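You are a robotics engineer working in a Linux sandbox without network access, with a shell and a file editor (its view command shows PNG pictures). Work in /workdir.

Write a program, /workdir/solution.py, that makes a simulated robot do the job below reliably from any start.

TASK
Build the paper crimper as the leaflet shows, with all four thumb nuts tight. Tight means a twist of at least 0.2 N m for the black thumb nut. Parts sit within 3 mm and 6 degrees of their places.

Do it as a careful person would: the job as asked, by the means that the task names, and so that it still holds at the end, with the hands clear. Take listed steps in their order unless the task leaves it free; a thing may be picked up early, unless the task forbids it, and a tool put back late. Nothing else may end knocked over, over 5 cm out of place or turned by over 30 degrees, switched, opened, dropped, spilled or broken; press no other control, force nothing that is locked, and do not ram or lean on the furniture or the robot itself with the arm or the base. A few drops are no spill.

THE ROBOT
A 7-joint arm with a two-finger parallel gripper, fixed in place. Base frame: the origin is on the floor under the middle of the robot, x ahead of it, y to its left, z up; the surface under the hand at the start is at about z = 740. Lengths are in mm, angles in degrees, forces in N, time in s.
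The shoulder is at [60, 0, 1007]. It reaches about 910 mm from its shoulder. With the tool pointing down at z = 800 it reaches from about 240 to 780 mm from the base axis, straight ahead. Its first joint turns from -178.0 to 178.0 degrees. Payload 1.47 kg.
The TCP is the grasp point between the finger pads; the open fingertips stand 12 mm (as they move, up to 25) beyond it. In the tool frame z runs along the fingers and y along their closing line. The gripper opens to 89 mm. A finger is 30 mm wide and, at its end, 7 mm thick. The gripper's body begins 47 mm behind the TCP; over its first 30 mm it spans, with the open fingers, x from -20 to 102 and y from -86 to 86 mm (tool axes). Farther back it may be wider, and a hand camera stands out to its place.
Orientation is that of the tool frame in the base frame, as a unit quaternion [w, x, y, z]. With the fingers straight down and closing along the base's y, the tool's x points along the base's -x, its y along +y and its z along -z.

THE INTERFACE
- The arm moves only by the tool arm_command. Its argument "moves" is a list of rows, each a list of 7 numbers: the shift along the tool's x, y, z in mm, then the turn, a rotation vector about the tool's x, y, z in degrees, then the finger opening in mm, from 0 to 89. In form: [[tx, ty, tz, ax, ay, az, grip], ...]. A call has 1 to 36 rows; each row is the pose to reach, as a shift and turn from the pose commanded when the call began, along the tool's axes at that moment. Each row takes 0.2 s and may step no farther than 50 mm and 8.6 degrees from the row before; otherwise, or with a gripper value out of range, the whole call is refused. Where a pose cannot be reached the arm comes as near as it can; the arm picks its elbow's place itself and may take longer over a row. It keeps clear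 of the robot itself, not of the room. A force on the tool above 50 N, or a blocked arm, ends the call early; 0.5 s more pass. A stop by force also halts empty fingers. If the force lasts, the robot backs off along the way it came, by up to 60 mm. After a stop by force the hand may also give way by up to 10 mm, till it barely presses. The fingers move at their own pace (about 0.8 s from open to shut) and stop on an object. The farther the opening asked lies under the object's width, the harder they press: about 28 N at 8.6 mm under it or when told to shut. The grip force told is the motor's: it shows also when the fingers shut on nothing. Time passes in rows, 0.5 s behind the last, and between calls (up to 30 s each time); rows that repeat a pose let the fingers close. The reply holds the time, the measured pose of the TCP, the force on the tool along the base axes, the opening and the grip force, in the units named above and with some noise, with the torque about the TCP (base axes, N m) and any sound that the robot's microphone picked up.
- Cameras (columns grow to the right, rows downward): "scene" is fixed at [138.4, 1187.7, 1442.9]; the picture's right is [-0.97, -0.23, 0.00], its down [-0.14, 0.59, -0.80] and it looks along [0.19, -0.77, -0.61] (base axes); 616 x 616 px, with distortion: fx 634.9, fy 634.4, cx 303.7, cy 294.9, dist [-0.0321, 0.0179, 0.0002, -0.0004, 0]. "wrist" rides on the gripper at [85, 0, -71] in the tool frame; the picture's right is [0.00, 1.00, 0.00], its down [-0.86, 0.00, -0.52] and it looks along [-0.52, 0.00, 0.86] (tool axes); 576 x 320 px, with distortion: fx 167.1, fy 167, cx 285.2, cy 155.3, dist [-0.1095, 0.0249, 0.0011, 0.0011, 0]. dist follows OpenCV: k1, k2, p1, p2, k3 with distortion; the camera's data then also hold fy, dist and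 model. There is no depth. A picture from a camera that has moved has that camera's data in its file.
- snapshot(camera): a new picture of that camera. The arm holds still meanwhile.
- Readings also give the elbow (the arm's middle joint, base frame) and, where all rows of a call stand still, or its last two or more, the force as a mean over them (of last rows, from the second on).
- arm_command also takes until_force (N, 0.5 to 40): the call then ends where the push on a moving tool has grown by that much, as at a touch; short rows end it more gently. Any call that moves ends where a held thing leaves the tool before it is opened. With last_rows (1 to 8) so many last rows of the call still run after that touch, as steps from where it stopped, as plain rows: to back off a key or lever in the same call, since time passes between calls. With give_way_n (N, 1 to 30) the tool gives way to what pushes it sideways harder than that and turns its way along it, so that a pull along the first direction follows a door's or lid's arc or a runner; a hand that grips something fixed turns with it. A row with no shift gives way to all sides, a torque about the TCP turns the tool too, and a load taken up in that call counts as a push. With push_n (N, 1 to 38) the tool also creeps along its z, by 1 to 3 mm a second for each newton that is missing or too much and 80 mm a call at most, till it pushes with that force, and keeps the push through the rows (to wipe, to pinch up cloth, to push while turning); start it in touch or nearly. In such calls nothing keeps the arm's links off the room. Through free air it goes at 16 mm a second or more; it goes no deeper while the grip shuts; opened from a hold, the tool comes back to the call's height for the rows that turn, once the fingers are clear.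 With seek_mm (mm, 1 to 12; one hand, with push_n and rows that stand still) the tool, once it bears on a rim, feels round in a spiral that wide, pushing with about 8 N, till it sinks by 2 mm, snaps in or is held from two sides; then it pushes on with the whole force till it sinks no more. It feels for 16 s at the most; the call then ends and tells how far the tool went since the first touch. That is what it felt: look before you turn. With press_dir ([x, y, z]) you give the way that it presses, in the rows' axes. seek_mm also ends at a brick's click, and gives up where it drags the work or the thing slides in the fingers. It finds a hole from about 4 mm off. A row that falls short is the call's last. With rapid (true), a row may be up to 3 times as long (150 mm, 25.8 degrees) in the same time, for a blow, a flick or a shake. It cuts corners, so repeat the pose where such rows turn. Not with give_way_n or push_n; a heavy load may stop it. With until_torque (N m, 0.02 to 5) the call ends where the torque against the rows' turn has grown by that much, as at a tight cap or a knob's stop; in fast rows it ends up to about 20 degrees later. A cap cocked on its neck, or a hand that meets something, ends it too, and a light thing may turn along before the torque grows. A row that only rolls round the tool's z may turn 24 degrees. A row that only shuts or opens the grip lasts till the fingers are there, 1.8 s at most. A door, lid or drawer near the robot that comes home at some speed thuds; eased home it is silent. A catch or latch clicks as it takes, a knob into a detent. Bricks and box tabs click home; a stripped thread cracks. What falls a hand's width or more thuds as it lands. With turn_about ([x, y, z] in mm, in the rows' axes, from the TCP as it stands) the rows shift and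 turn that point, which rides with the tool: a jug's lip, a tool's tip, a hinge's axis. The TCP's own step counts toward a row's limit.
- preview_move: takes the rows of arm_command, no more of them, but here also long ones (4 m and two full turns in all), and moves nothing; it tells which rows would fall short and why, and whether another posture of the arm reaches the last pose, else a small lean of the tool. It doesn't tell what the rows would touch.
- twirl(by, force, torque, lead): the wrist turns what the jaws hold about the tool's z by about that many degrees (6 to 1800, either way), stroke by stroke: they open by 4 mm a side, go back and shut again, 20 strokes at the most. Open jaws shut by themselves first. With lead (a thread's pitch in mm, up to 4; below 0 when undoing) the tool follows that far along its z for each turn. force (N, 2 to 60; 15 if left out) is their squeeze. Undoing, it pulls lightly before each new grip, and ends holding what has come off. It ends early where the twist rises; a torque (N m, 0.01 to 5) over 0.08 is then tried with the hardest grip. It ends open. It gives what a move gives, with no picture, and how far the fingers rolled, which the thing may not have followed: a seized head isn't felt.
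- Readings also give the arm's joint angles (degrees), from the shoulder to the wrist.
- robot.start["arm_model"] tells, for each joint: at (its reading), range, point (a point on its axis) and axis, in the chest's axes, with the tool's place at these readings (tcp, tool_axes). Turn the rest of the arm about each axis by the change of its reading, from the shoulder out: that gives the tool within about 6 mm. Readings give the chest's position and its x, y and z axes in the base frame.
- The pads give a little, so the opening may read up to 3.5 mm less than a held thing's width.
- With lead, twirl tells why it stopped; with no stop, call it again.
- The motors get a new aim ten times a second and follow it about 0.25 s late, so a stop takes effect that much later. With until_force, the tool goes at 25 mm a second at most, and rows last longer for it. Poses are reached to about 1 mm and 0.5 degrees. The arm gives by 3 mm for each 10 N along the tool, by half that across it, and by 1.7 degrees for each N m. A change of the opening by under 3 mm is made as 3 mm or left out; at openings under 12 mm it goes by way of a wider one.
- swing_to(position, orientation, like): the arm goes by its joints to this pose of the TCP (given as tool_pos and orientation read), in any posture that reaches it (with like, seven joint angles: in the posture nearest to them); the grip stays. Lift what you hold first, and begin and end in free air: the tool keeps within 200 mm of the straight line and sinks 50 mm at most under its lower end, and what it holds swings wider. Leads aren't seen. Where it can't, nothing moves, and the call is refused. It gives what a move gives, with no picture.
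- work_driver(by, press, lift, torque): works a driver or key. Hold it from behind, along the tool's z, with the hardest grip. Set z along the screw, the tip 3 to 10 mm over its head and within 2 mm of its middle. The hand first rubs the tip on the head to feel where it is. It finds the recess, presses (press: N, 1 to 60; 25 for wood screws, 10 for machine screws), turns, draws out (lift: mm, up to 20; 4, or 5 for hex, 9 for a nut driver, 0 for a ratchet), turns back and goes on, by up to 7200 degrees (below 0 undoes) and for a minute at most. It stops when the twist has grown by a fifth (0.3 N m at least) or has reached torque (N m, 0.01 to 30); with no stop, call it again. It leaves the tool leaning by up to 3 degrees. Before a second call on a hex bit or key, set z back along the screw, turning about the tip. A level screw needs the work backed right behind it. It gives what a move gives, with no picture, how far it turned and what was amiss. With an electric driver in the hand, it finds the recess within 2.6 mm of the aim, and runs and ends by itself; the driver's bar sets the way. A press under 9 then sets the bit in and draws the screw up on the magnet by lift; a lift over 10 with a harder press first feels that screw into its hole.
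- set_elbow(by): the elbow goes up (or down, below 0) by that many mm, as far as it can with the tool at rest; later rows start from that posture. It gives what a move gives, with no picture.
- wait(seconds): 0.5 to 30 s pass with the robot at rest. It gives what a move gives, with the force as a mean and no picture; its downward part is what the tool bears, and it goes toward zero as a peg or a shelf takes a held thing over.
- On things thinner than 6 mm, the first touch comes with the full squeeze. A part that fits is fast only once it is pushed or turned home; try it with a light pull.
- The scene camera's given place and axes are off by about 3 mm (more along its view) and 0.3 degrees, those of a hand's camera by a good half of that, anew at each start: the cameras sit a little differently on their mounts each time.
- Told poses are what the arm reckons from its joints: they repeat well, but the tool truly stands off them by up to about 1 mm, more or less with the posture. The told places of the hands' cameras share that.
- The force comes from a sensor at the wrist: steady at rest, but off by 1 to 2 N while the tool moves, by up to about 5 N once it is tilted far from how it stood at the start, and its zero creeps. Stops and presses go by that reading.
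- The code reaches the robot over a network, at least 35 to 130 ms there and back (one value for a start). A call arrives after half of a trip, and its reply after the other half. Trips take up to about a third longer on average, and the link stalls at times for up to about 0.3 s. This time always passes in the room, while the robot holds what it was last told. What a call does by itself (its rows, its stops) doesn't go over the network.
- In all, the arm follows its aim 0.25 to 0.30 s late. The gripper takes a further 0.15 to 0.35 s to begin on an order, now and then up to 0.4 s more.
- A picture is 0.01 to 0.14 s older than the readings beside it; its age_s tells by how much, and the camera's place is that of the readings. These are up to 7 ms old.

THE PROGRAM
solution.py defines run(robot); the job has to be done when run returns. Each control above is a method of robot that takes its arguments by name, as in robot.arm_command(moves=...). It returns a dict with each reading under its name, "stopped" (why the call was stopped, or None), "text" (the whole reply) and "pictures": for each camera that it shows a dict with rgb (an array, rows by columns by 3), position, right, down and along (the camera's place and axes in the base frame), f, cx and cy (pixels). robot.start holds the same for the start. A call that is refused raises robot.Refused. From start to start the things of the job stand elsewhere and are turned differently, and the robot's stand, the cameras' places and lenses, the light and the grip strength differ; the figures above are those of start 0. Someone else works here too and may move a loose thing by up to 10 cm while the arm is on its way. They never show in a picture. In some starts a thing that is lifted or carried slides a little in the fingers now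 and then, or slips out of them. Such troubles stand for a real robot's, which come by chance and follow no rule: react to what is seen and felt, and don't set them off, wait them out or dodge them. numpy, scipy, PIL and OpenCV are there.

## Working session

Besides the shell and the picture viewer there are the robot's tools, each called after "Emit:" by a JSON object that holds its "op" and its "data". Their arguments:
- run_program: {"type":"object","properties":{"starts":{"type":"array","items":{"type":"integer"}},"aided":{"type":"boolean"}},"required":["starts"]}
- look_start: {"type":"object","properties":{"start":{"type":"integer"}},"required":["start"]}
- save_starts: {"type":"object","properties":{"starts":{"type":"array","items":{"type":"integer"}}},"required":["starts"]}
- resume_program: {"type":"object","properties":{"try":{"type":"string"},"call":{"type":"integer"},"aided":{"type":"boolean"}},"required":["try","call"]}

Start 0 reads:
clock: 0.0
tool_pos: [218.2, 397.4, 1004.3]
orientation: [0.0, 0.0, 1.0, 0.0]
force: [0.0, 0.0, 0.0]
moment: [0.0, 0.0, 0.0]
finger_gap: 88.8
grip_force: 0.1
joint angles: [67.7, -9.3, 0.6, 120.8, 0.1, 68.5, -111.8]
elbow: [61.0, 4.0, 1305.2]
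chest position: [-0.2, -0.0, 1006.9]
chest axes: [[1.0, 0.0, 0.0], [0.0, 1.0, 0.0], [0.0, 0.0, 1.0]]
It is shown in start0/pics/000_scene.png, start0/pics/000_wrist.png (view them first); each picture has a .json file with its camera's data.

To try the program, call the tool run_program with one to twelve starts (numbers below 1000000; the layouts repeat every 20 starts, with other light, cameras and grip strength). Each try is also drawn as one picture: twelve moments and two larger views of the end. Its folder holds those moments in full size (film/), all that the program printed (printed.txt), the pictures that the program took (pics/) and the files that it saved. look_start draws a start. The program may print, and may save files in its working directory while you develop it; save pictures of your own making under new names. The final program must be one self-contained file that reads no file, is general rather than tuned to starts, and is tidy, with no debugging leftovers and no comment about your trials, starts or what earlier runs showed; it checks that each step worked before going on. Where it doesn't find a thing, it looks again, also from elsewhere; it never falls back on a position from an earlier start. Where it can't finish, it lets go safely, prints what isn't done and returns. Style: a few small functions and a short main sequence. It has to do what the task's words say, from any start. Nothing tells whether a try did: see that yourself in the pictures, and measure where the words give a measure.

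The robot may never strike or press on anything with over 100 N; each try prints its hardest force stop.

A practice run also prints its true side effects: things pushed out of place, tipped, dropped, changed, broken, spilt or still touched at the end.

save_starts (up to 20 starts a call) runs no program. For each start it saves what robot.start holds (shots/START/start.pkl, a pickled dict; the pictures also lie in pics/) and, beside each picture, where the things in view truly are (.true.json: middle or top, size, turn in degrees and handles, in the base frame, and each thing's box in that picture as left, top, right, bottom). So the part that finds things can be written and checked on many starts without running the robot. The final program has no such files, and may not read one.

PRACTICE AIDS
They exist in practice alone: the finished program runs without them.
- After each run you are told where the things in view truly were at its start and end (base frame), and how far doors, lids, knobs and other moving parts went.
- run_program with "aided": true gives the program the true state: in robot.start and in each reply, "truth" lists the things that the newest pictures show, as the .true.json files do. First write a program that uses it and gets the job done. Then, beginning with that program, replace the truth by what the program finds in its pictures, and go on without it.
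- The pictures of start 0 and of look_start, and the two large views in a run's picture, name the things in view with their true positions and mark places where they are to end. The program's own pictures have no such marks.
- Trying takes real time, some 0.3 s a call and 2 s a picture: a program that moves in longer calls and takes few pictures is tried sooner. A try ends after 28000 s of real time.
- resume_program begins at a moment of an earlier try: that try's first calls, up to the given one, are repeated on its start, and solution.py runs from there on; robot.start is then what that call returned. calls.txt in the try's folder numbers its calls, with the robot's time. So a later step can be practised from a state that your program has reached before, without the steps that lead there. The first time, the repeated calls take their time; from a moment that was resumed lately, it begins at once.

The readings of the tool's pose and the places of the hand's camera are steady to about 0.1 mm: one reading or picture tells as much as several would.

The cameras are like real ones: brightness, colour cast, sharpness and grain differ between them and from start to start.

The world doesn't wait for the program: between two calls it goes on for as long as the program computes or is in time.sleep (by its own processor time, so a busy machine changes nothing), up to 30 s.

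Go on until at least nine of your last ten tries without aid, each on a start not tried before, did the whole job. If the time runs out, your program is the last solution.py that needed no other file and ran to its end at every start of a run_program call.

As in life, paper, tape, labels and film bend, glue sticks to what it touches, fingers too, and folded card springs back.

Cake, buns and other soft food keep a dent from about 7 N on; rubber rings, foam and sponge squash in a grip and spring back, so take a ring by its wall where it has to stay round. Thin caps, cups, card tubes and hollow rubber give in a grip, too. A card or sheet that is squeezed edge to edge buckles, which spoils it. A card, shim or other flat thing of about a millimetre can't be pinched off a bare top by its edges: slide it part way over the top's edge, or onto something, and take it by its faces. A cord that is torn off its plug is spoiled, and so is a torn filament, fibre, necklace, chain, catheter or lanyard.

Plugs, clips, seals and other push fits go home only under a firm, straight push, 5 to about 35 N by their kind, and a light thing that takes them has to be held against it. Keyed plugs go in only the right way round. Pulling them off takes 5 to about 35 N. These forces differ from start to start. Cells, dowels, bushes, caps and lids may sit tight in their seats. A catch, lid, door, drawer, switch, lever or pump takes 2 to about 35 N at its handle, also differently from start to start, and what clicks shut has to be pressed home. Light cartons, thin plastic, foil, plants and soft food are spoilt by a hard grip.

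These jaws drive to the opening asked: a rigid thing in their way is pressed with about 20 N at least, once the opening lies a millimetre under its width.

```bash
cd /workdir; ls -laR . | head -50; cat start0/pics/*.json; nproc; free -g; python3 -c "import cv2, scipy, numpy, sys; print(cv2.__version__, scipy.__version__, numpy.__version__, sys.version)"; pip list 2>/dev/null
```

```text
.:
total 16
drwxr-xr-x  4 agent agent 4096 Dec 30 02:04 .
drwxr-xr-x 22 root  root  4096 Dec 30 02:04 ..
drwxr-xr-x  2 agent agent 4096 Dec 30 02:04 pics
drwxr-xr-x  3 agent agent 4096 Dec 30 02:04 start0

./pics:
total 8
drwxr-xr-x 2 agent agent 4096 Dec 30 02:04 .
drwxr-xr-x 4 agent agent 4096 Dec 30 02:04 ..

./start0:
total 12
drwxr-xr-x 3 agent agent 4096 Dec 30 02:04 .
drwxr-xr-x 4 agent agent 4096 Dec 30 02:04 ..
drwxr-xr-x 2 agent agent 4096 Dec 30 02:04 pics

./start0/pics:
total 788
drwxr-xr-x 2 agent agent   4096 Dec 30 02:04 .
drwxr-xr-x 3 agent agent   4096 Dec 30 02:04 ..
-rw-r--r-- 1 agent agent    277 Jan  1  1970 000_scene.json
-rw-r--r-- 1 agent agent 523611 Jan  1  1970 000_scene.png
-rw-r--r-- 1 agent agent    272 Jan  1  1970 000_wrist.json
-rw-r--r-- 1 agent agent 262440 Jan  1  1970 000_wrist.png
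{"position": [138.4, 1187.7, 1442.9], "right": [-0.9722, -0.2341, 0.0], "down": [-0.1418, 0.5887, -0.7958], "along": [0.1863, -0.7737, -0.6055], "f": 634.9, "cx": 303.7, "cy": 294.9, "fy": 634.4, "dist": [-0.0321, 0.0179, 0.0002, -0.0004, 0], "model": "radial", "age_s": 0.079}{"position": [133.3, 397.3, 1075.1], "right": [0.0001, 1.0, -0.0005], "down": [0.8557, 0.0001, 0.5173], "along": [0.5173, -0.0005, -0.8557], "f": 167.1, "cx": 285.2, "cy": 155.3, "fy": 167.0, "dist": [-0.1095, 0.0249, 0.0011, 0.0011, 0], "model": "radial", "age_s": 0.075}2
               total        used        free      shared  buff/cache   available
Mem:               3           0           3           0           0           3
Swap:              0           0           0
4.12.0 1.16.1 2.3.5 3.13.15 (main, Aug  5 2026, 12:25:43) [GCC 15.3.0]
```

View /workdir/start0/pics/000_scene.png

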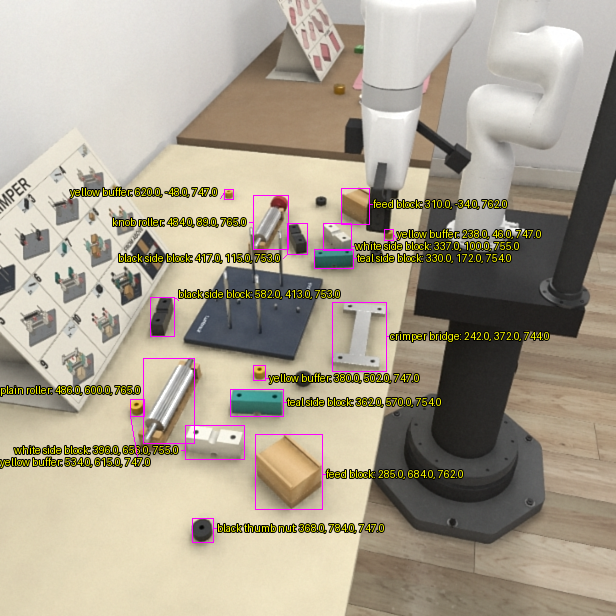

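View /workdir/start0/pics/000_wrist.png

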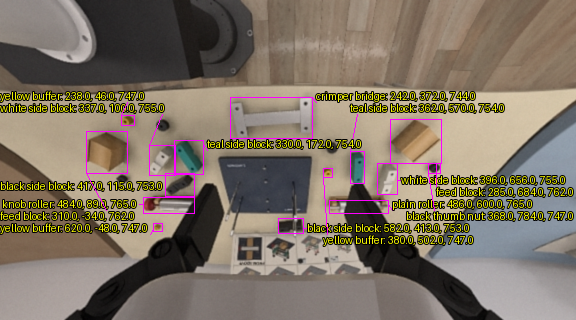

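Emit:
{"op": "save_starts", "data": {"starts": [0,1,2,3,4,5,6,7,8,9,10,11,12,13,14,15,16,17,18,19]}}

```text
shots/0: start.pkl, pics/000_scene.true.json, pics/000_wrist.true.json
shots/1: start.pkl, pics/000_scene.true.json, pics/000_wrist.true.json
shots/2: start.pkl, pics/000_scene.true.json, pics/000_wrist.true.json
shots/3: start.pkl, pics/000_scene.true.json, pics/000_wrist.true.json
shots/4: start.pkl, pics/000_scene.true.json, pics/000_wrist.true.json
shots/5: start.pkl, pics/000_scene.true.json, pics/000_wrist.true.json
shots/6: start.pkl, pics/000_scene.true.json, pics/000_wrist.true.json
shots/7: start.pkl, pics/000_scene.true.json, pics/000_wrist.true.json
shots/8: start.pkl, pics/000_scene.true.json, pics/000_wrist.true.json
shots/9: start.pkl, pics/000_scene.true.json, pics/000_wrist.true.json
shots/10: start.pkl, pics/000_scene.true.json, pics/000_wrist.true.json
shots/11: start.pkl, pics/000_scene.true.json, pics/000_wrist.true.json
shots/12: start.pkl, pics/000_scene.true.json, pics/000_wrist.true.json
shots/13: start.pkl, pics/000_scene.true.json, pics/000_wrist.true.json
shots/14: start.pkl, pics/000_scene.true.json, pics/000_wrist.true.json
shots/15: start.pkl, pics/000_scene.true.json, pics/000_wrist.true.json
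shots/16: start.pkl, pics/000_scene.true.json, pics/000_wrist.true.json
shots/17: start.pkl, pics/000_scene.true.json, pics/000_wrist.true.json
shots/18: start.pkl, pics/000_scene.true.json, pics/000_wrist.true.json
shots/19: start.pkl, pics/000_scene.true.json, pics/000_wrist.true.json
```

Emit:
{"op": "look_start", "data": {"start": 1}}

```text
clock: 0.0
tool_pos: [374.2, -116.8, 1069.6]
orientation: [0.0, 0.001, 1.0, 0.0]
force: [0.0, 0.0, 0.0]
moment: [0.0, 0.0, 0.0]
finger_gap: 88.8
grip_force: 0.1
joint angles: [-28.5, -28.1, 6.2, 126.4, 3.0, 81.7, 156.6]
elbow: [-17.9, 49.1, 1290.1]
chest position: [-0.0, -0.1, 1006.9]
chest axes: [[1.0, 0.0, 0.0], [0.0, 1.0, 0.0], [0.0, 0.0, 1.0]]
pictures: runs/002_start1/pics/000_scene.png, runs/002_start1/pics/000_wrist.png
```

```bash
cd /workdir; ls shots/0 shots/0/pics; python3 -c "
import json
for c in ['scene','wrist']:
    d=json.load(open(f'shots/0/pics/000_{c}.true.json'))
    print(type(d))
    if isinstance(d,dict):
        for k,v in d.items():
            if isinstance(v,list):
                for x in v: print(k,x)
            else: print(k,v)
    else:
        for x in d: print(x)
"
python3 -c "
import pickle
d=pickle.load(open('/workdir/shots/0/start.pkl','rb'))
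for k,v in d.items():
    if k=='pictures':
        for c,p in v.items(): print(c,{a:(b if a!='rgb' else b.shape) for a,b in p.items()})
    else: print(k,v)
"
```

```text
shots/0:
pics
start.pkl

shots/0/pics:
000_scene.json
000_scene.png
000_scene.true.json
000_wrist.json
000_wrist.png
000_wrist.true.json
<class 'dict'>
time_s 0.0
things {'name': 'black side block', 'centre': [582.0, 413.0, 753.0], 'size': [22.0, 74.0, 26.0], 'yaw': 11.0, 'tilt': 0, 'foot_top_z': [740.0, 766.0], 'box': [150, 297, 174, 336]}
things {'name': 'black side block', 'centre': [417.0, 115.0, 753.0], 'size': [22.0, 74.0, 26.0], 'yaw': -152.0, 'tilt': 0, 'foot_top_z': [740.0, 766.0], 'box': [287, 223, 307, 254]}
things {'name': 'white side block', 'centre': [396.0, 656.0, 755.0], 'size': [22.0, 74.0, 31.0], 'yaw': -86.0, 'tilt': 0, 'foot_top_z': [740.0, 771.0], 'box': [185, 425, 244, 459]}
things {'name': 'white side block', 'centre': [337.0, 100.0, 755.0], 'size': [22.0, 74.0, 31.0], 'yaw': 43.0, 'tilt': 0, 'foot_top_z': [740.0, 771.0], 'box': [323, 223, 351, 250]}
things {'name': 'teal side block', 'centre': [362.0, 570.0, 754.0], 'size': [22.0, 74.0, 28.0], 'yaw': -80.0, 'tilt': 0, 'foot_top_z': [740.0, 768.0], 'box': [230, 389, 283, 416]}
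things {'name': 'teal side block', 'centre': [330.0, 172.0, 754.0], 'size': [22.0, 74.0, 28.0], 'yaw': -73.0, 'tilt': 0, 'foot_top_z': [740.0, 768.0], 'box': [314, 249, 353, 268]}
things {'name': 'knob roller', 'centre': [484.0, 89.0, 765.0], 'size': [188.0, 38.0, 38.0], 'yaw': -90.0, 'tilt': 9, 'foot_top_z': [743.0, 787.0], 'box': [253, 195, 288, 249]}
things {'name': 'plain roller', 'centre': [486.0, 600.0, 765.0], 'size': [166.0, 30.0, 30.0], 'yaw': -90.0, 'tilt': 9, 'foot_top_z': [748.0, 782.0], 'box': [143, 358, 194, 443]}
things {'name': 'crimper bridge', 'centre': [242.0, 372.0, 744.0], 'size': [158.0, 74.0, 9.0], 'yaw': -86.0, 'tilt': 0, 'foot_top_z': [740.0, 749.0], 'box': [332, 302, 386, 371]}
things {'name': 'yellow buffer', 'centre': [380.0, 502.0, 747.0], 'size': [18.0, 18.0, 14.0], 'yaw': -77.0, 'tilt': 0, 'foot_top_z': [740.0, 754.0], 'box': [253, 365, 265, 380]}
things {'name': 'yellow buffer', 'centre': [534.0, 615.0, 747.0], 'size': [18.0, 18.0, 14.0], 'yaw': -118.0, 'tilt': 0, 'foot_top_z': [740.0, 754.0], 'box': [130, 399, 144, 416]}
things {'name': 'yellow buffer', 'centre': [238.0, 46.0, 747.0], 'size': [18.0, 18.0, 14.0], 'yaw': -96.0, 'tilt': 0, 'foot_top_z': [740.0, 754.0], 'box': [384, 229, 393, 240]}
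things {'name': 'yellow buffer', 'centre': [620.0, -48.0, 747.0], 'size': [18.0, 18.0, 14.0], 'yaw': -87.0, 'tilt': 0, 'foot_top_z': [740.0, 754.0], 'box': [224, 189, 233, 199]}
things {'name': 'feed block', 'centre': [285.0, 684.0, 762.0], 'size': [52.0, 70.0, 45.0], 'yaw': 55.0, 'tilt': 0, 'foot_top_z': [740.0, 785.0], 'box': [255, 434, 322, 509]}
things {'name': 'feed block', 'centre': [310.0, -34.0, 762.0], 'size': [52.0, 70.0, 45.0], 'yaw': -127.0, 'tilt': 0, 'foot_top_z': [740.0, 785.0], 'box': [341, 188, 369, 224]}
things {'name': 'black thumb nut', 'centre': [368.0, 784.0, 747.0], 'size': [25.0, 25.0, 15.0], 'yaw': -56.0, 'tilt': 0, 'foot_top_z': [740.0, 755.0], 'box': [192, 518, 213, 542]}
<class 'dict'>
time_s 0.0
things {'name': 'black side block', 'centre': [582.0, 413.0, 753.0], 'size': [22.0, 74.0, 26.0], 'yaw': 11.0, 'tilt': 0, 'foot_top_z': [740.0, 766.0], 'box': [278, 218, 303, 233]}
things {'name': 'black side block', 'centre': [417.0, 115.0, 753.0], 'size': [22.0, 74.0, 26.0], 'yaw': -152.0, 'tilt': 0, 'foot_top_z': [740.0, 766.0], 'box': [165, 173, 194, 196]}
things {'name': 'white side block', 'centre': [396.0, 656.0, 755.0], 'size': [22.0, 74.0, 31.0], 'yaw': -86.0, 'tilt': 0, 'foot_top_z': [740.0, 771.0], 'box': [377, 163, 397, 194]}
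things {'name': 'white side block', 'centre': [337.0, 100.0, 755.0], 'size': [22.0, 74.0, 31.0], 'yaw': 43.0, 'tilt': 0, 'foot_top_z': [740.0, 771.0], 'box': [149, 145, 175, 175]}
things {'name': 'teal side block', 'centre': [362.0, 570.0, 754.0], 'size': [22.0, 74.0, 28.0], 'yaw': -80.0, 'tilt': 0, 'foot_top_z': [740.0, 768.0], 'box': [350, 151, 364, 183]}
things {'name': 'teal side block', 'centre': [330.0, 172.0, 754.0], 'size': [22.0, 74.0, 28.0], 'yaw': -73.0, 'tilt': 0, 'foot_top_z': [740.0, 768.0], 'box': [174, 140, 203, 174]}
things {'name': 'knob roller', 'centre': [484.0, 89.0, 765.0], 'size': [188.0, 38.0, 38.0], 'yaw': -90.0, 'tilt': 9, 'foot_top_z': [743.0, 787.0], 'box': [143, 197, 194, 213]}
things {'name': 'plain roller', 'centre': [486.0, 600.0, 765.0], 'size': [166.0, 30.0, 30.0], 'yaw': -90.0, 'tilt': 9, 'foot_top_z': [748.0, 782.0], 'box': [329, 200, 388, 213]}
things {'name': 'crimper bridge', 'centre': [242.0, 372.0, 744.0], 'size': [158.0, 74.0, 9.0], 'yaw': -86.0, 'tilt': 0, 'foot_top_z': [740.0, 749.0], 'box': [230, 97, 312, 138]}
things {'name': 'yellow buffer', 'centre': [380.0, 502.0, 747.0], 'size': [18.0, 18.0, 14.0], 'yaw': -77.0, 'tilt': 0, 'foot_top_z': [740.0, 754.0], 'box': [323, 168, 332, 177]}
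things {'name': 'yellow buffer', 'centre': [534.0, 615.0, 747.0], 'size': [18.0, 18.0, 14.0], 'yaw': -118.0, 'tilt': 0, 'foot_top_z': [740.0, 754.0]}
things {'name': 'yellow buffer', 'centre': [238.0, 46.0, 747.0], 'size': [18.0, 18.0, 14.0], 'yaw': -96.0, 'tilt': 0, 'foot_top_z': [740.0, 754.0], 'box': [121, 115, 134, 125]}
things {'name': 'yellow buffer', 'centre': [620.0, -48.0, 747.0], 'size': [18.0, 18.0, 14.0], 'yaw': -87.0, 'tilt': 0, 'foot_top_z': [740.0, 754.0], 'box': [153, 223, 162, 231]}
things {'name': 'feed block', 'centre': [285.0, 684.0, 762.0], 'size': [52.0, 70.0, 45.0], 'yaw': 55.0, 'tilt': 0, 'foot_top_z': [740.0, 785.0], 'box': [390, 119, 441, 163]}
things {'name': 'feed block', 'centre': [310.0, -34.0, 762.0], 'size': [52.0, 70.0, 45.0], 'yaw': -127.0, 'tilt': 0, 'foot_top_z': [740.0, 785.0], 'box': [86, 131, 127, 173]}
things {'name': 'black thumb nut', 'centre': [368.0, 784.0, 747.0], 'size': [25.0, 25.0, 15.0], 'yaw': -56.0, 'tilt': 0, 'foot_top_z': [740.0, 755.0], 'box': [428, 163, 440, 173]}
stopped None
text clock: 0.0
tool_pos: [218.2, 397.4, 1004.3]
orientation: [0.0, 0.0, 1.0, 0.0]
force: [0.0, 0.0, 0.0]
moment: [0.0, 0.0, 0.0]
finger_gap: 88.8
grip_force: 0.1
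joint angles: [67.7, -9.3, 0.6, 120.8, 0.1, 68.5, -111.8]
elbow: [61.0, 4.0, 1305.2]
chest position: [-0.2, -0.0, 1006.9]
chest axes: [[1.0, 0.0, 0.0], [0.0, 1.0, 0.0], [0.0, 0.0, 1.0]]
clock 0.0
tool_pos [218.2, 397.4, 1004.3]
orientation [0.0, 0.0, 1.0, 0.0]
force [0.0, 0.0, 0.0]
moment [0.0, 0.0, 0.0]
finger_gap 88.8
grip_force 0.1
joint angles [67.7, -9.3, 0.6, 120.8, 0.1, 68.5, -111.8]
elbow [61.0, 4.0, 1305.2]
chest position [-0.2, -0.0, 1006.9]
chest axes [[1.0, 0.0, 0.0], [0.0, 1.0, 0.0], [0.0, 0.0, 1.0]]
scene {'position': array([ 138.4, 1187.7, 1442.9]), 'right': array([-0.9722, -0.2341,  0.    ]), 'down': array([-0.1418,  0.5887, -0.7958]), 'along': array([ 0.1863, -0.7737, -0.6055]), 'f': 634.9, 'cx': 303.7, 'cy': 294.9, 'fy': 634.4, 'dist': array([-0.0321,  0.0179,  0.0002, -0.0004,  0.    ]), 'model': 'radial', 'age_s': 0.079, 'rgb': (616, 616, 3)}
wrist {'position': array([ 133.3,  397.3, 1075.1]), 'right': array([ 1.e-04,  1.e+00, -5.e-04]), 'down': array([8.557e-01, 1.000e-04, 5.173e-01]), 'along': array([ 5.173e-01, -5.000e-04, -8.557e-01]), 'f': 167.1, 'cx': 285.2, 'cy': 155.3, 'fy': 167.0, 'dist': array([-0.1095,  0.0249,  0.0011,  0.0011,  0.    ]), 'model': 'radial', 'age_s': 0.075, 'rgb': (320, 576, 3)}
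arm_model {'at': [67.71, -9.28, 0.56, 120.77, 0.07, 68.52, -111.76], 'range': [[-175.0, 175.0], [-116.0, 118.0], [-175.0, 175.0], [-3.0, 181.0], [-175.0, 175.0], [-95.0, 178.0], [-175.0, 175.0]], 'point': [[60.0, 0.0, 0.0], [60.0, 0.0, 0.0], [42.1, -43.7, 289.2], [61.3, 4.4, 297.6], [189.9, 326.8, 244.3], [189.9, 326.8, 244.3], [218.1, 397.3, 147.2]], 'axis': [[0.0, 0.0, 1.0], [-0.9253, 0.3793, 0.0], [-0.0612, -0.1492, 0.9869], [-0.9289, 0.3704, -0.0016], [0.3452, 0.8641, -0.3664], [-0.9287, 0.3708, -0.0005], [0.0003, -0.0004, -1.0]], 'slides': [False, False, False, False, False, False, False], 'tcp': [218.2, 397.3, -2.6], 'tool_axes': [[-1.0, 0.0001, -0.0003], [0.0001, 1.0, -0.0004], [0.0003, -0.0004, -1.0]]}
```

View /workdir/runs/002_start1/pics/000_scene.png

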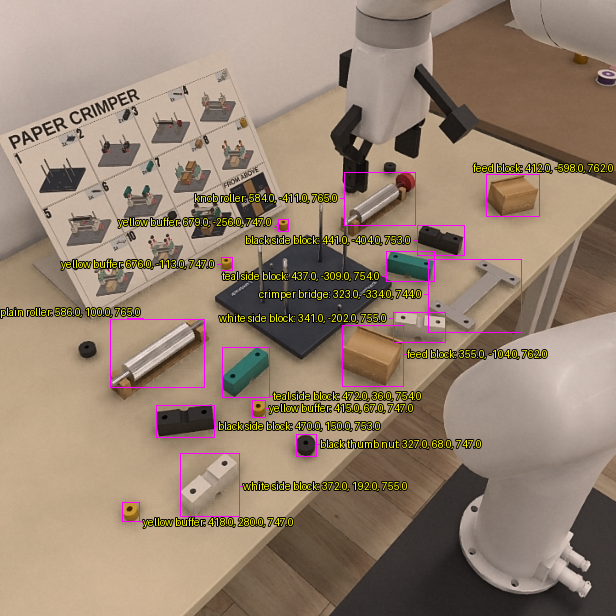

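```bash
cd /workdir; mkdir -p view; cat > mont.py <<'E'
import cv2, numpy as np, pickle
for g in range(0,20,6):
    ims=[]
    for s in range(g,min(g+6,20)):
        d=pickle.load(open(f'shots/{s}/start.pkl','rb'))
        im=d['pictures']['scene']['rgb'][:,:,::-1].copy()
        cv2.putText(im,str(s),(5,25),0,1,(0,0,255),2)
        ims.append(im)
    while len(ims)<6: ims.append(np.zeros_like(ims[0]))
    cv2.imwrite(f'view/m{g}.png',np.vstack([np.hstack(ims[:3]),np.hstack(ims[3:])]))
E
python3 mont.py
python3 -c "
import json,pickle,collections
names=collections.Counter()
for s in range(20):
    d=pickle.load(open(f'shots/{s}/start.pkl','rb'))
    p=d['pictures']
    print(s,d['tool_pos'],d['orientation'],p['scene']['position'],p['scene']['along'],p['scene']['f'],p['scene']['rgb'].shape,p['wrist']['f'],p['wrist']['rgb'].shape, d['chest position'])
    T={}
    for c in ['scene','wrist']:
        for t in json.load(open(f'shots/{s}/pics/000_{c}.true.json'))['things']:
            T[(t['name'],tuple(t['centre']))]=t
    for (n,c),t in T.items(): names[(n,tuple(t['size']),t['tilt'],tuple(t['foot_top_z']))]+=1
for k,v in sorted(names.items()): print(k,v)
"
```

```text
0 [218.2, 397.4, 1004.3] [0.0, 0.0, 1.0, 0.0] [ 138.4 1187.7 1442.9] [ 0.1863 -0.7737 -0.6055] 634.9 (616, 616, 3) 167.1 (320, 576, 3) [-0.2, -0.0, 1006.9]
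1 [374.2, -116.8, 1069.6] [0.0, 0.001, 1.0, 0.0] [ -26.   448.5 1492.3] [ 0.4988 -0.5416 -0.6767] 684.4 (616, 616, 3) 167.1 (320, 576, 3) [-0.0, -0.1, 1006.9]
2 [462.7, 5.9, 1031.9] [0.0, -0.001, 1.0, 0.0] [-642.5  800.2 1572. ] [ 0.7292 -0.3711 -0.5749] 817.8 (616, 616, 3) 167.1 (320, 576, 3) [-0.1, -0.0, 1007.0]
3 [449.2, 111.6, 994.4] [0.0, 0.0, 1.0, 0.0] [-213.9 1197.9 1669.1] [ 0.4415 -0.6639 -0.6035] 825.4 (616, 616, 3) 167.1 (320, 576, 3) [-0.1, -0.1, 1006.9]
4 [420.1, 329.7, 1017.5] [0.0, 0.0, 1.0, 0.0] [ -89.6 -931.4 1731.3] [ 0.3537  0.6924 -0.6288] 825.4 (616, 616, 3) 167.1 (320, 576, 3) [0.2, 0.0, 1007.1]
5 [428.2, -176.2, 1073.6] [0.0, 0.0, 1.0, 0.0] [  38.9  742.3 1581.6] [ 0.3818 -0.5275 -0.7589] 602.3 (616, 616, 3) 167.1 (320, 576, 3) [0.0, -0.1, 1006.9]
6 [144.9, 400.0, 1006.5] [0.0, 0.001, 1.0, 0.0] [ 815.  -537.6 1390. ] [-0.3547  0.7258 -0.5894] 625.7 (616, 616, 3) 167.1 (320, 576, 3) [0.2, 0.1, 1007.1]
7 [59.2, 411.1, 1074.5] [0.001, 0.0, 1.0, -0.001] [ 357.7 -215.3 1639.6] [ 0.0247  0.582  -0.8128] 595.6 (616, 616, 3) 167.1 (320, 576, 3) [-0.1, -0.1, 1007.1]
8 [361.0, 150.7, 1066.5] [0.001, 0.0, 1.0, 0.001] [-148.6 1203.3 1713.2] [ 0.449  -0.6406 -0.6229] 825.4 (616, 616, 3) 167.1 (320, 576, 3) [-0.1, 0.0, 1007.0]
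9 [453.4, -92.8, 1015.7] [0.0, 0.0, 1.0, 0.0] [ 261.6  944.6 1402.9] [ 0.1651 -0.7493 -0.6413] 629.9 (616, 616, 3) 167.1 (320, 576, 3) [-0.1, -0.1, 1007.0]
10 [402.1, 229.3, 1047.5] [0.0, 0.001, 1.0, 0.0] [  55.4 -842.5 1883.3] [ 0.318   0.5819 -0.7485] 797.7 (616, 616, 3) 167.1 (320, 576, 3) [-0.0, 0.2, 1007.0]
11 [453.0, 96.5, 1002.9] [0.0, 0.001, 1.0, 0.0] [  45.2  805.  1486.4] [ 0.4098 -0.6318 -0.658 ] 627.5 (616, 616, 3) 167.1 (320, 576, 3) [0.1, 0.2, 1006.7]
12 [457.1, 73.1, 1026.4] [0.0, 0.0, 1.0, 0.0] [-480.1  471.1 1936. ] [ 0.6056 -0.0253 -0.7954] 809.5 (616, 616, 3) 167.1 (320, 576, 3) [0.2, -0.1, 1007.1]
13 [191.0, 380.2, 1032.4] [0.0, 0.0, 1.0, 0.0] [ 777.3 -931.3 1589.7] [-0.2158  0.7971 -0.5639] 811.0 (616, 616, 3) 167.1 (320, 576, 3) [-0.1, -0.2, 1006.9]
14 [19.0, 396.6, 1047.3] [0.0, 0.0, 1.0, 0.0] [ 964.  -792.1 1414.6] [-0.3697  0.8079 -0.459 ] 825.4 (616, 616, 3) 167.1 (320, 576, 3) [0.2, -0.1, 1007.1]
15 [305.2, 384.3, 1053.7] [0.0, 0.001, 1.0, 0.0] [ 579.  -686.8 1803.9] [-0.1296  0.6769 -0.7246] 787.2 (616, 616, 3) 167.1 (320, 576, 3) [0.1, 0.0, 1006.9]
16 [462.7, -1.0, 1002.3] [-0.001, -0.001, 1.0, 0.002] [  61.5 1219.6 1664.5] [ 0.3433 -0.7164 -0.6074] 811.9 (616, 616, 3) 167.1 (320, 576, 3) [-0.3, 0.1, 1007.0]
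17 [363.1, 346.3, 1012.7] [0.001, 0.0, 1.0, 0.0] [  95.1 -456.6 1501.3] [ 0.3277  0.6004 -0.7295] 670.3 (616, 616, 3) 167.1 (320, 576, 3) [-0.1, -0.1, 1007.0]
18 [446.5, -122.4, 984.3] [0.0, 0.0, 1.0, 0.0] [  67.3  732.1 1440.1] [ 0.4526 -0.5951 -0.6641] 620.3 (616, 616, 3) 167.1 (320, 576, 3) [-0.2, -0.1, 1006.9]
19 [408.9, -206.1, 1044.8] [0.0, 0.0, 1.0, 0.0] [ 286.8  428.3 1643. ] [ 0.1783 -0.5027 -0.8459] 632.7 (616, 616, 3) 167.1 (320, 576, 3) [0.2, 0.1, 1007.0]
('black side block', (22.0, 74.0, 26.0), 0, (740.0, 766.0)) 40
('black thumb nut', (25.0, 25.0, 15.0), 0, (740.0, 755.0)) 20
('crimper bridge', (158.0, 74.0, 9.0), 0, (740.0, 749.0)) 20
('feed block', (52.0, 70.0, 45.0), 0, (740.0, 785.0)) 40
('knob roller', (188.0, 38.0, 38.0), 9, (743.0, 787.0)) 20
('plain roller', (166.0, 30.0, 30.0), 9, (748.0, 782.0)) 20
('teal side block', (22.0, 74.0, 28.0), 0, (740.0, 768.0)) 40
('white side block', (22.0, 74.0, 31.0), 0, (740.0, 771.0)) 40
('yellow buffer', (18.0, 18.0, 14.0), 0, (740.0, 754.0)) 80
```

View /workdir/view/m0.png

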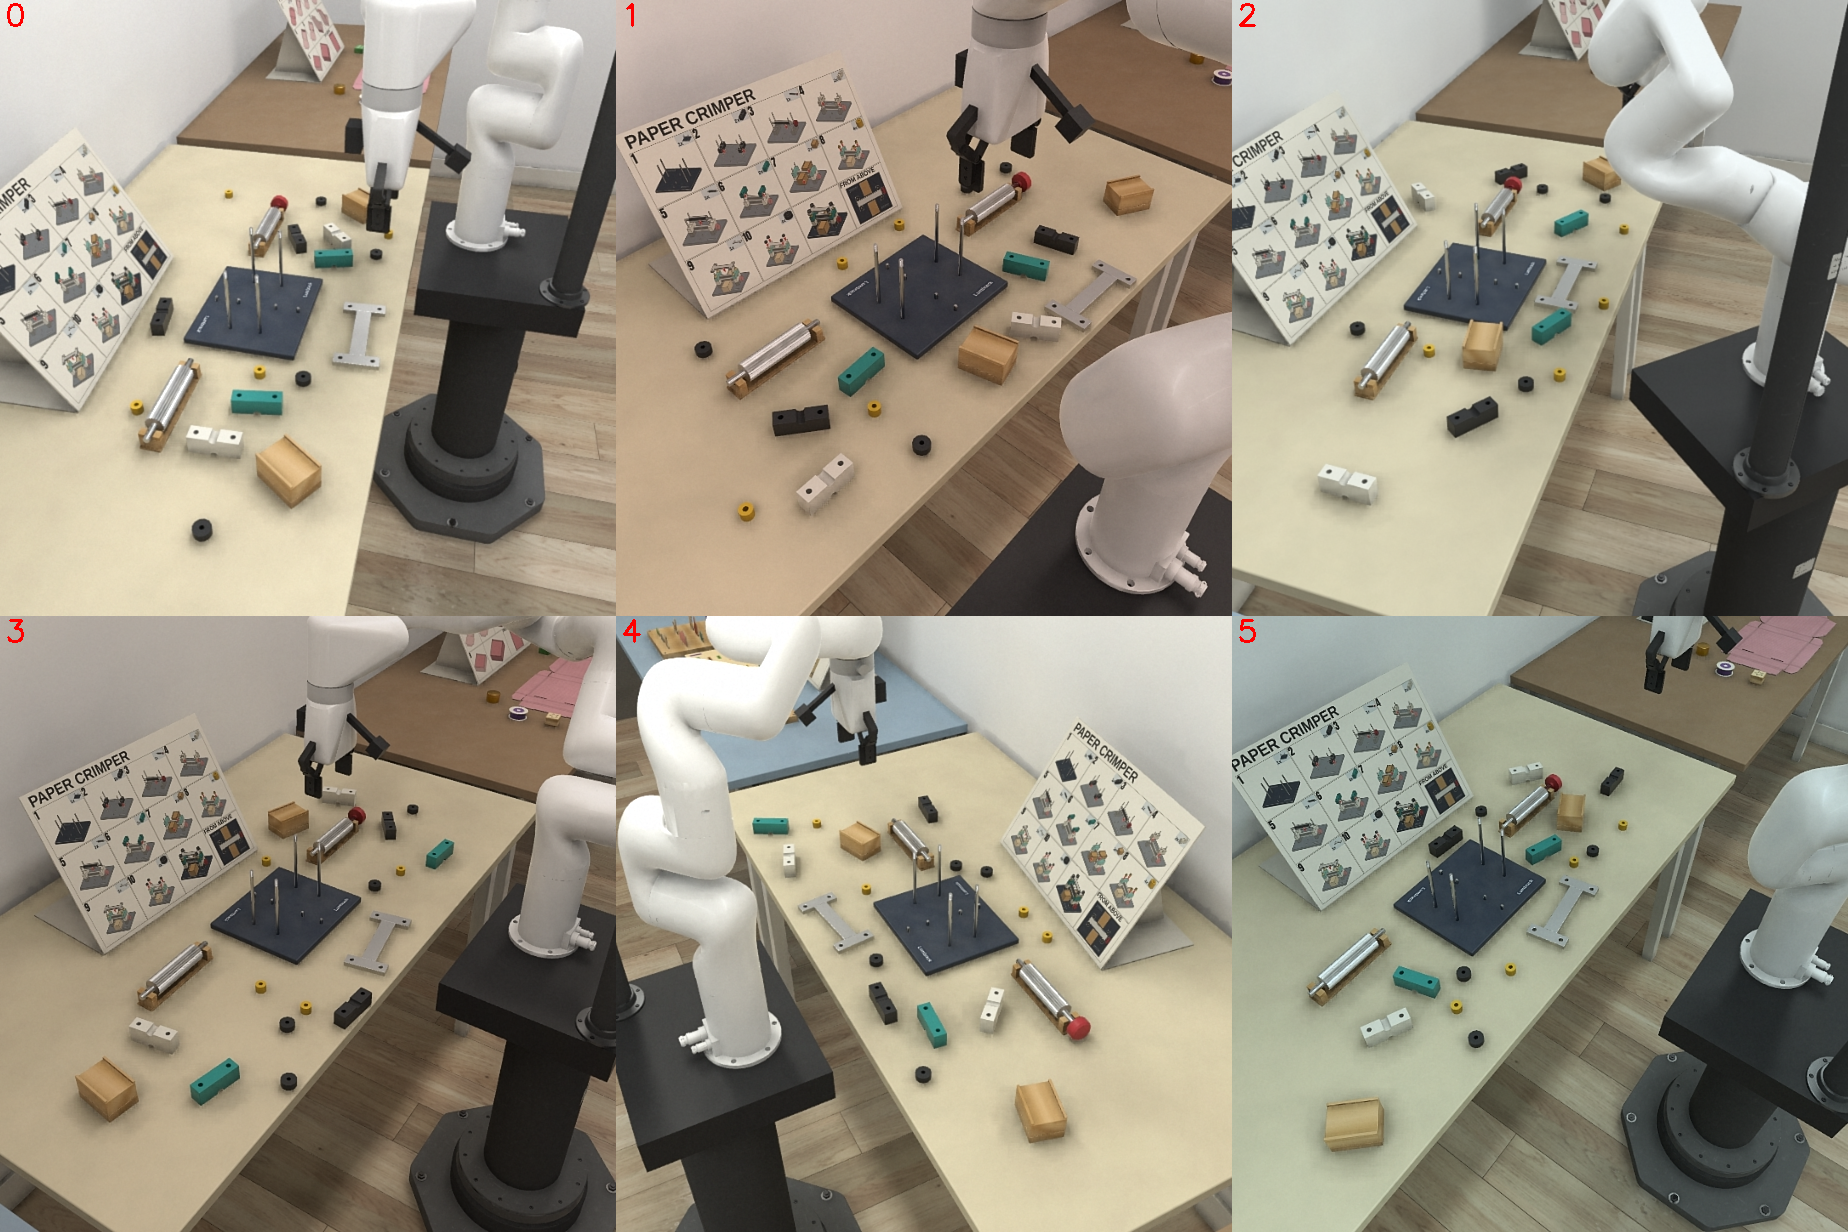

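View /workdir/view/m6.png

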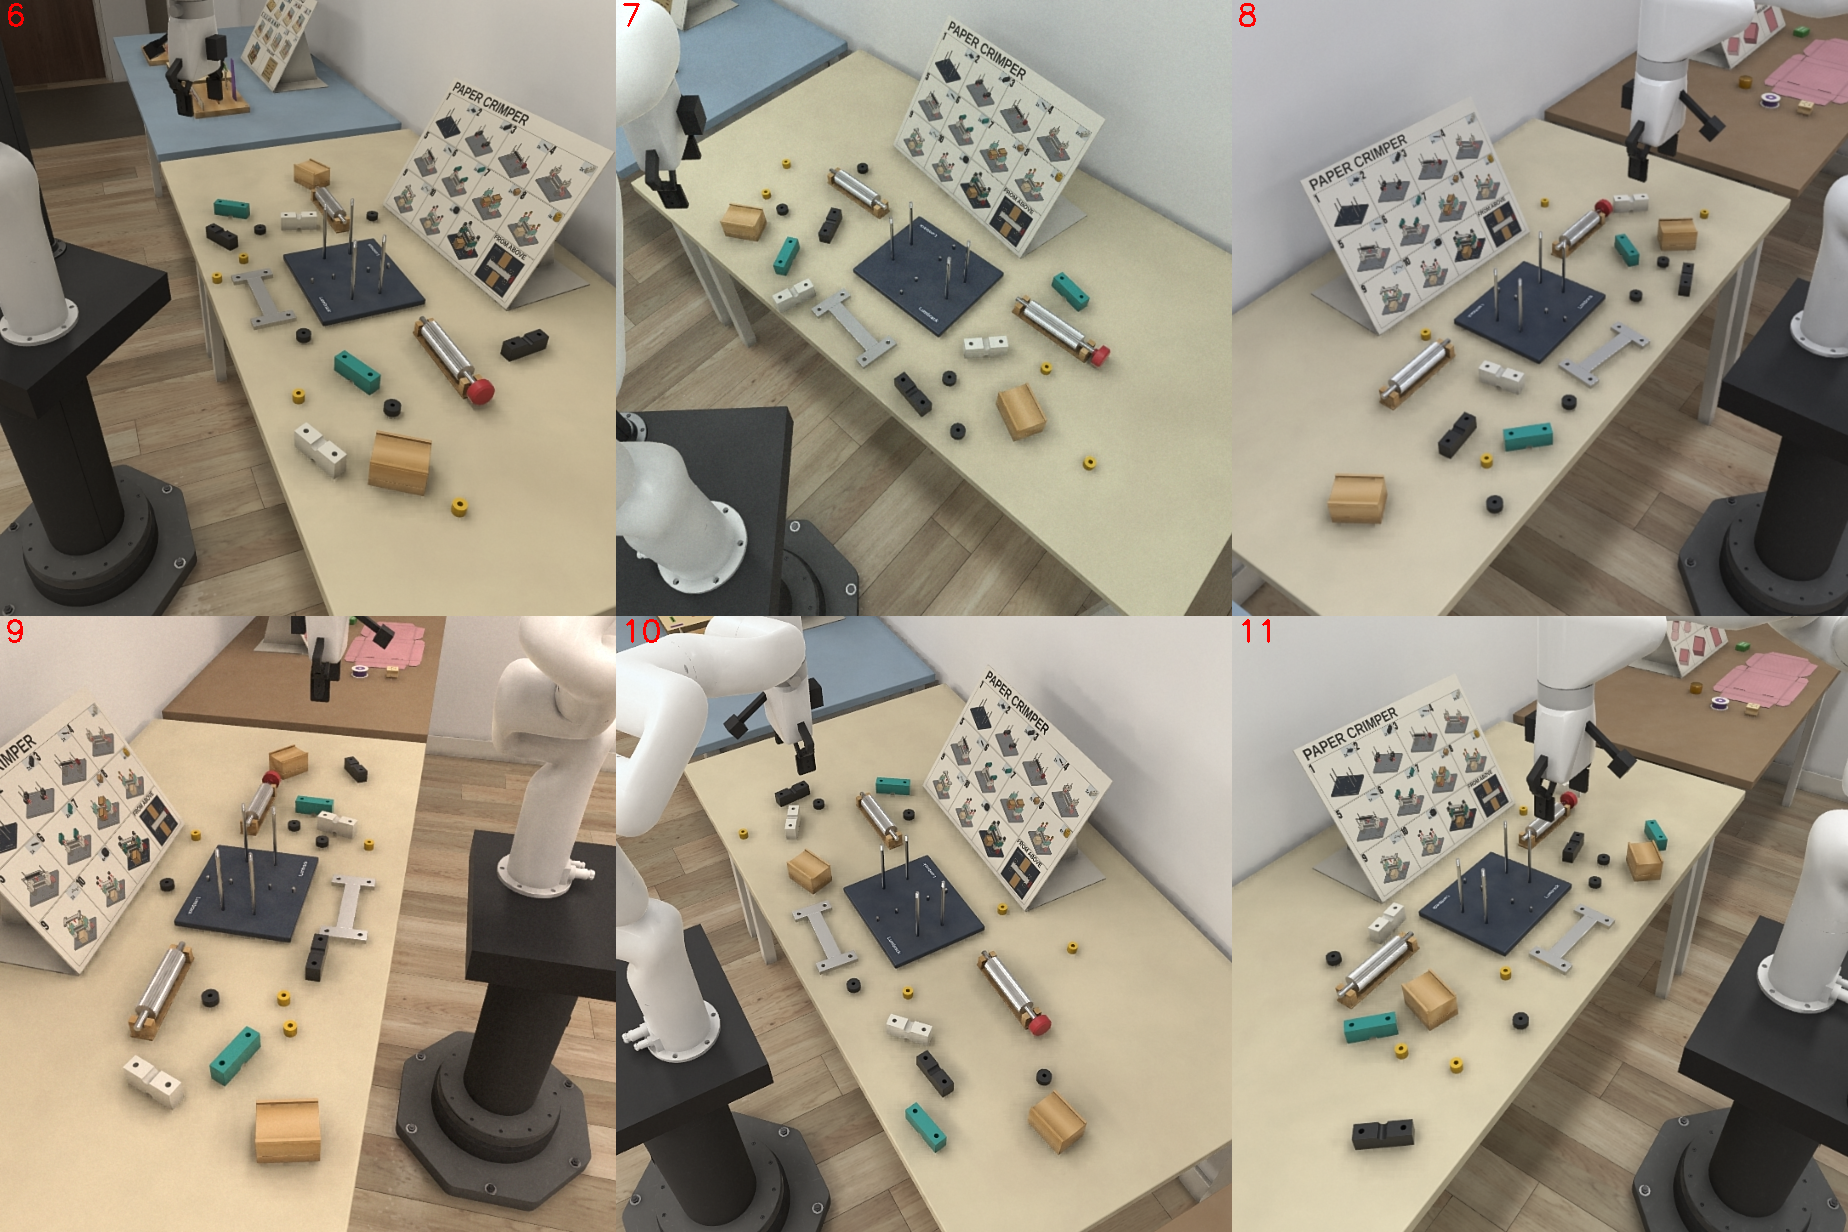

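View /workdir/view/m12.png

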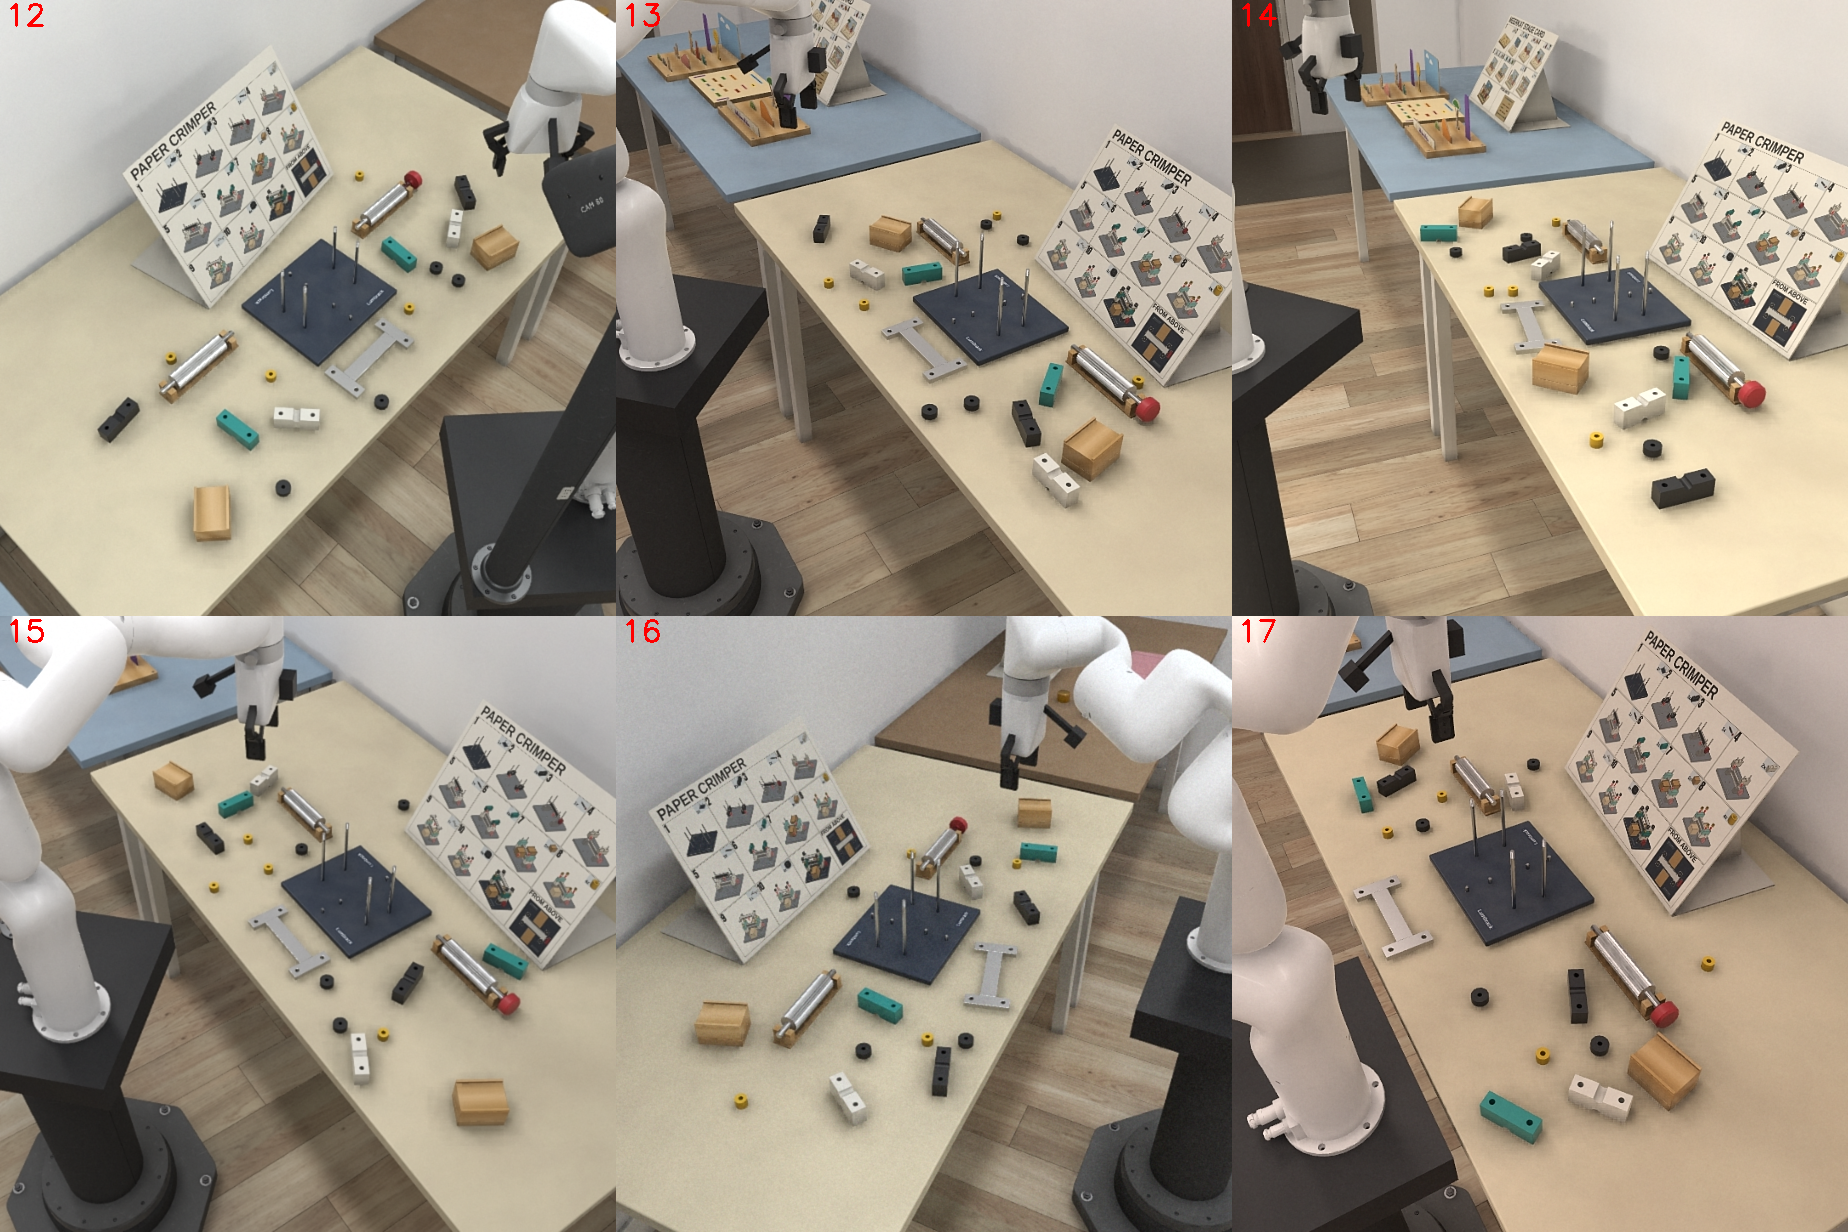

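```bash
cd /workdir; python3 -c "
import json,pickle,collections, numpy as np
import cv2
ims=[]
for s in range(20):
    T={}
    for c in ['scene','wrist']:
        for t in json.load(open(f'shots/{s}/pics/000_{c}.true.json'))['things']:
            T[(t['name'],tuple(t['centre']))]=t
    C=np.array([c for n,c in T])
    r=np.hypot(C[:,0],C[:,1])
    print(s,[(n[:5],int(c[0]),int(c[1]),t['yaw']) for (n,c),t in T.items() if 'roller' in n or 'bridge' in n], 'x',C[:,0].min(),C[:,0].max(),'y',C[:,1].min(),C[:,1].max(),'r',int(r.min()),int(r.max()))
"
```

```text
0 [('knob ', 484, 89, -90.0), ('plain', 486, 600, -90.0), ('crimp', 242, 372, -86.0)] x 238.0 620.0 y -48.0 784.0 r 242 866
1 [('knob ', 584, -411, -90.0), ('plain', 586, 100, -90.0), ('crimp', 323, -334, -91.0)] x 323.0 679.0 y -598.0 280.0 r 333 726
2 [('knob ', 704, 193, -45.0), ('plain', 344, 556, -45.0), ('crimp', 415, 194, -45.0)] x 117.0 838.0 y -70.0 684.0 r 368 877
3 [('knob ', 534, -61, -90.0), ('plain', 536, 450, -90.0), ('crimp', 298, 180, 101.0)] x 247.0 651.0 y -213.0 699.0 r 348 831
4 [('knob ', 534, -161, -90.0), ('plain', 536, 350, -90.0), ('crimp', 302, 198, 97.0)] x 289.0 630.0 y -349.0 548.0 r 292 776
5 [('knob ', 634, -61, -90.0), ('plain', 636, 450, -90.0), ('crimp', 418, 130, -81.0)] x 415.0 711.0 y -242.0 635.0 r 437 779
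6 [('knob ', 704, 193, -45.0), ('plain', 344, 556, -45.0), ('crimp', 363, 221, -45.0)] x 154.0 801.0 y -53.0 677.0 r 351 848
7 [('knob ', 633, 335, -45.0), ('plain', 273, 697, -45.0), ('crimp', 269, 365, 128.0)] x 46.0 671.0 y 96.0 799.0 r 432 824
8 [('knob ', 584, -11, -90.0), ('plain', 586, 500, -90.0), ('crimp', 357, 274, -100.0)] x 333.0 715.0 y -223.0 749.0 r 333 888
9 [('knob ', 584, -111, -90.0), ('plain', 586, 400, -90.0), ('crimp', 362, 157, -88.0)] x 354.0 678.0 y -303.0 580.0 r 354 767
10 [('knob ', 584, -211, -90.0), ('plain', 586, 300, -90.0), ('crimp', 355, 72, -94.0)] x 321.0 740.0 y -452.0 468.0 r 362 764
11 [('knob ', 634, -161, -90.0), ('plain', 636, 350, -90.0), ('crimp', 414, 108, -93.0)] x 400.0 716.0 y -306.0 560.0 r 422 806
12 [('knob ', 633, 264, -45.0), ('plain', 273, 626, -45.0), ('crimp', 282, 329, -45.0)] x 1.0 727.0 y 71.0 754.0 r 433 790
13 [('knob ', 810, 87, -45.0), ('plain', 450, 449, -45.0), ('crimp', 498, 110, -43.0)] x 193.0 854.0 y -140.0 595.0 r 375 860
14 [('knob ', 775, 264, -45.0), ('plain', 414, 626, -45.0), ('crimp', 455, 283, 126.0)] x 130.0 798.0 y -14.0 709.0 r 494 818
15 [('knob ', 704, 193, -45.0), ('plain', 344, 556, -45.0), ('crimp', 379, 217, -46.0)] x 49.0 758.0 y -55.0 645.0 r 383 793
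16 [('knob ', 634, -61, -90.0), ('plain', 636, 450, -90.0), ('crimp', 403, 241, -74.0)] x 381.0 730.0 y -270.0 650.0 r 413 911
17 [('knob ', 484, -11, -90.0), ('plain', 486, 500, -90.0), ('crimp', 235, 266, -90.0)] x 235.0 601.0 y -162.0 683.0 r 271 794
18 [('knob ', 584, -211, -90.0), ('plain', 586, 300, -90.0), ('crimp', 379, 46, -89.0)] x 336.0 737.0 y -368.0 435.0 r 381 816
19 [('knob ', 634, -461, -90.0), ('plain', 636, 50, -90.0), ('crimp', 413, -200, -90.0)] x 389.0 709.0 y -632.0 267.0 r 389 857
```

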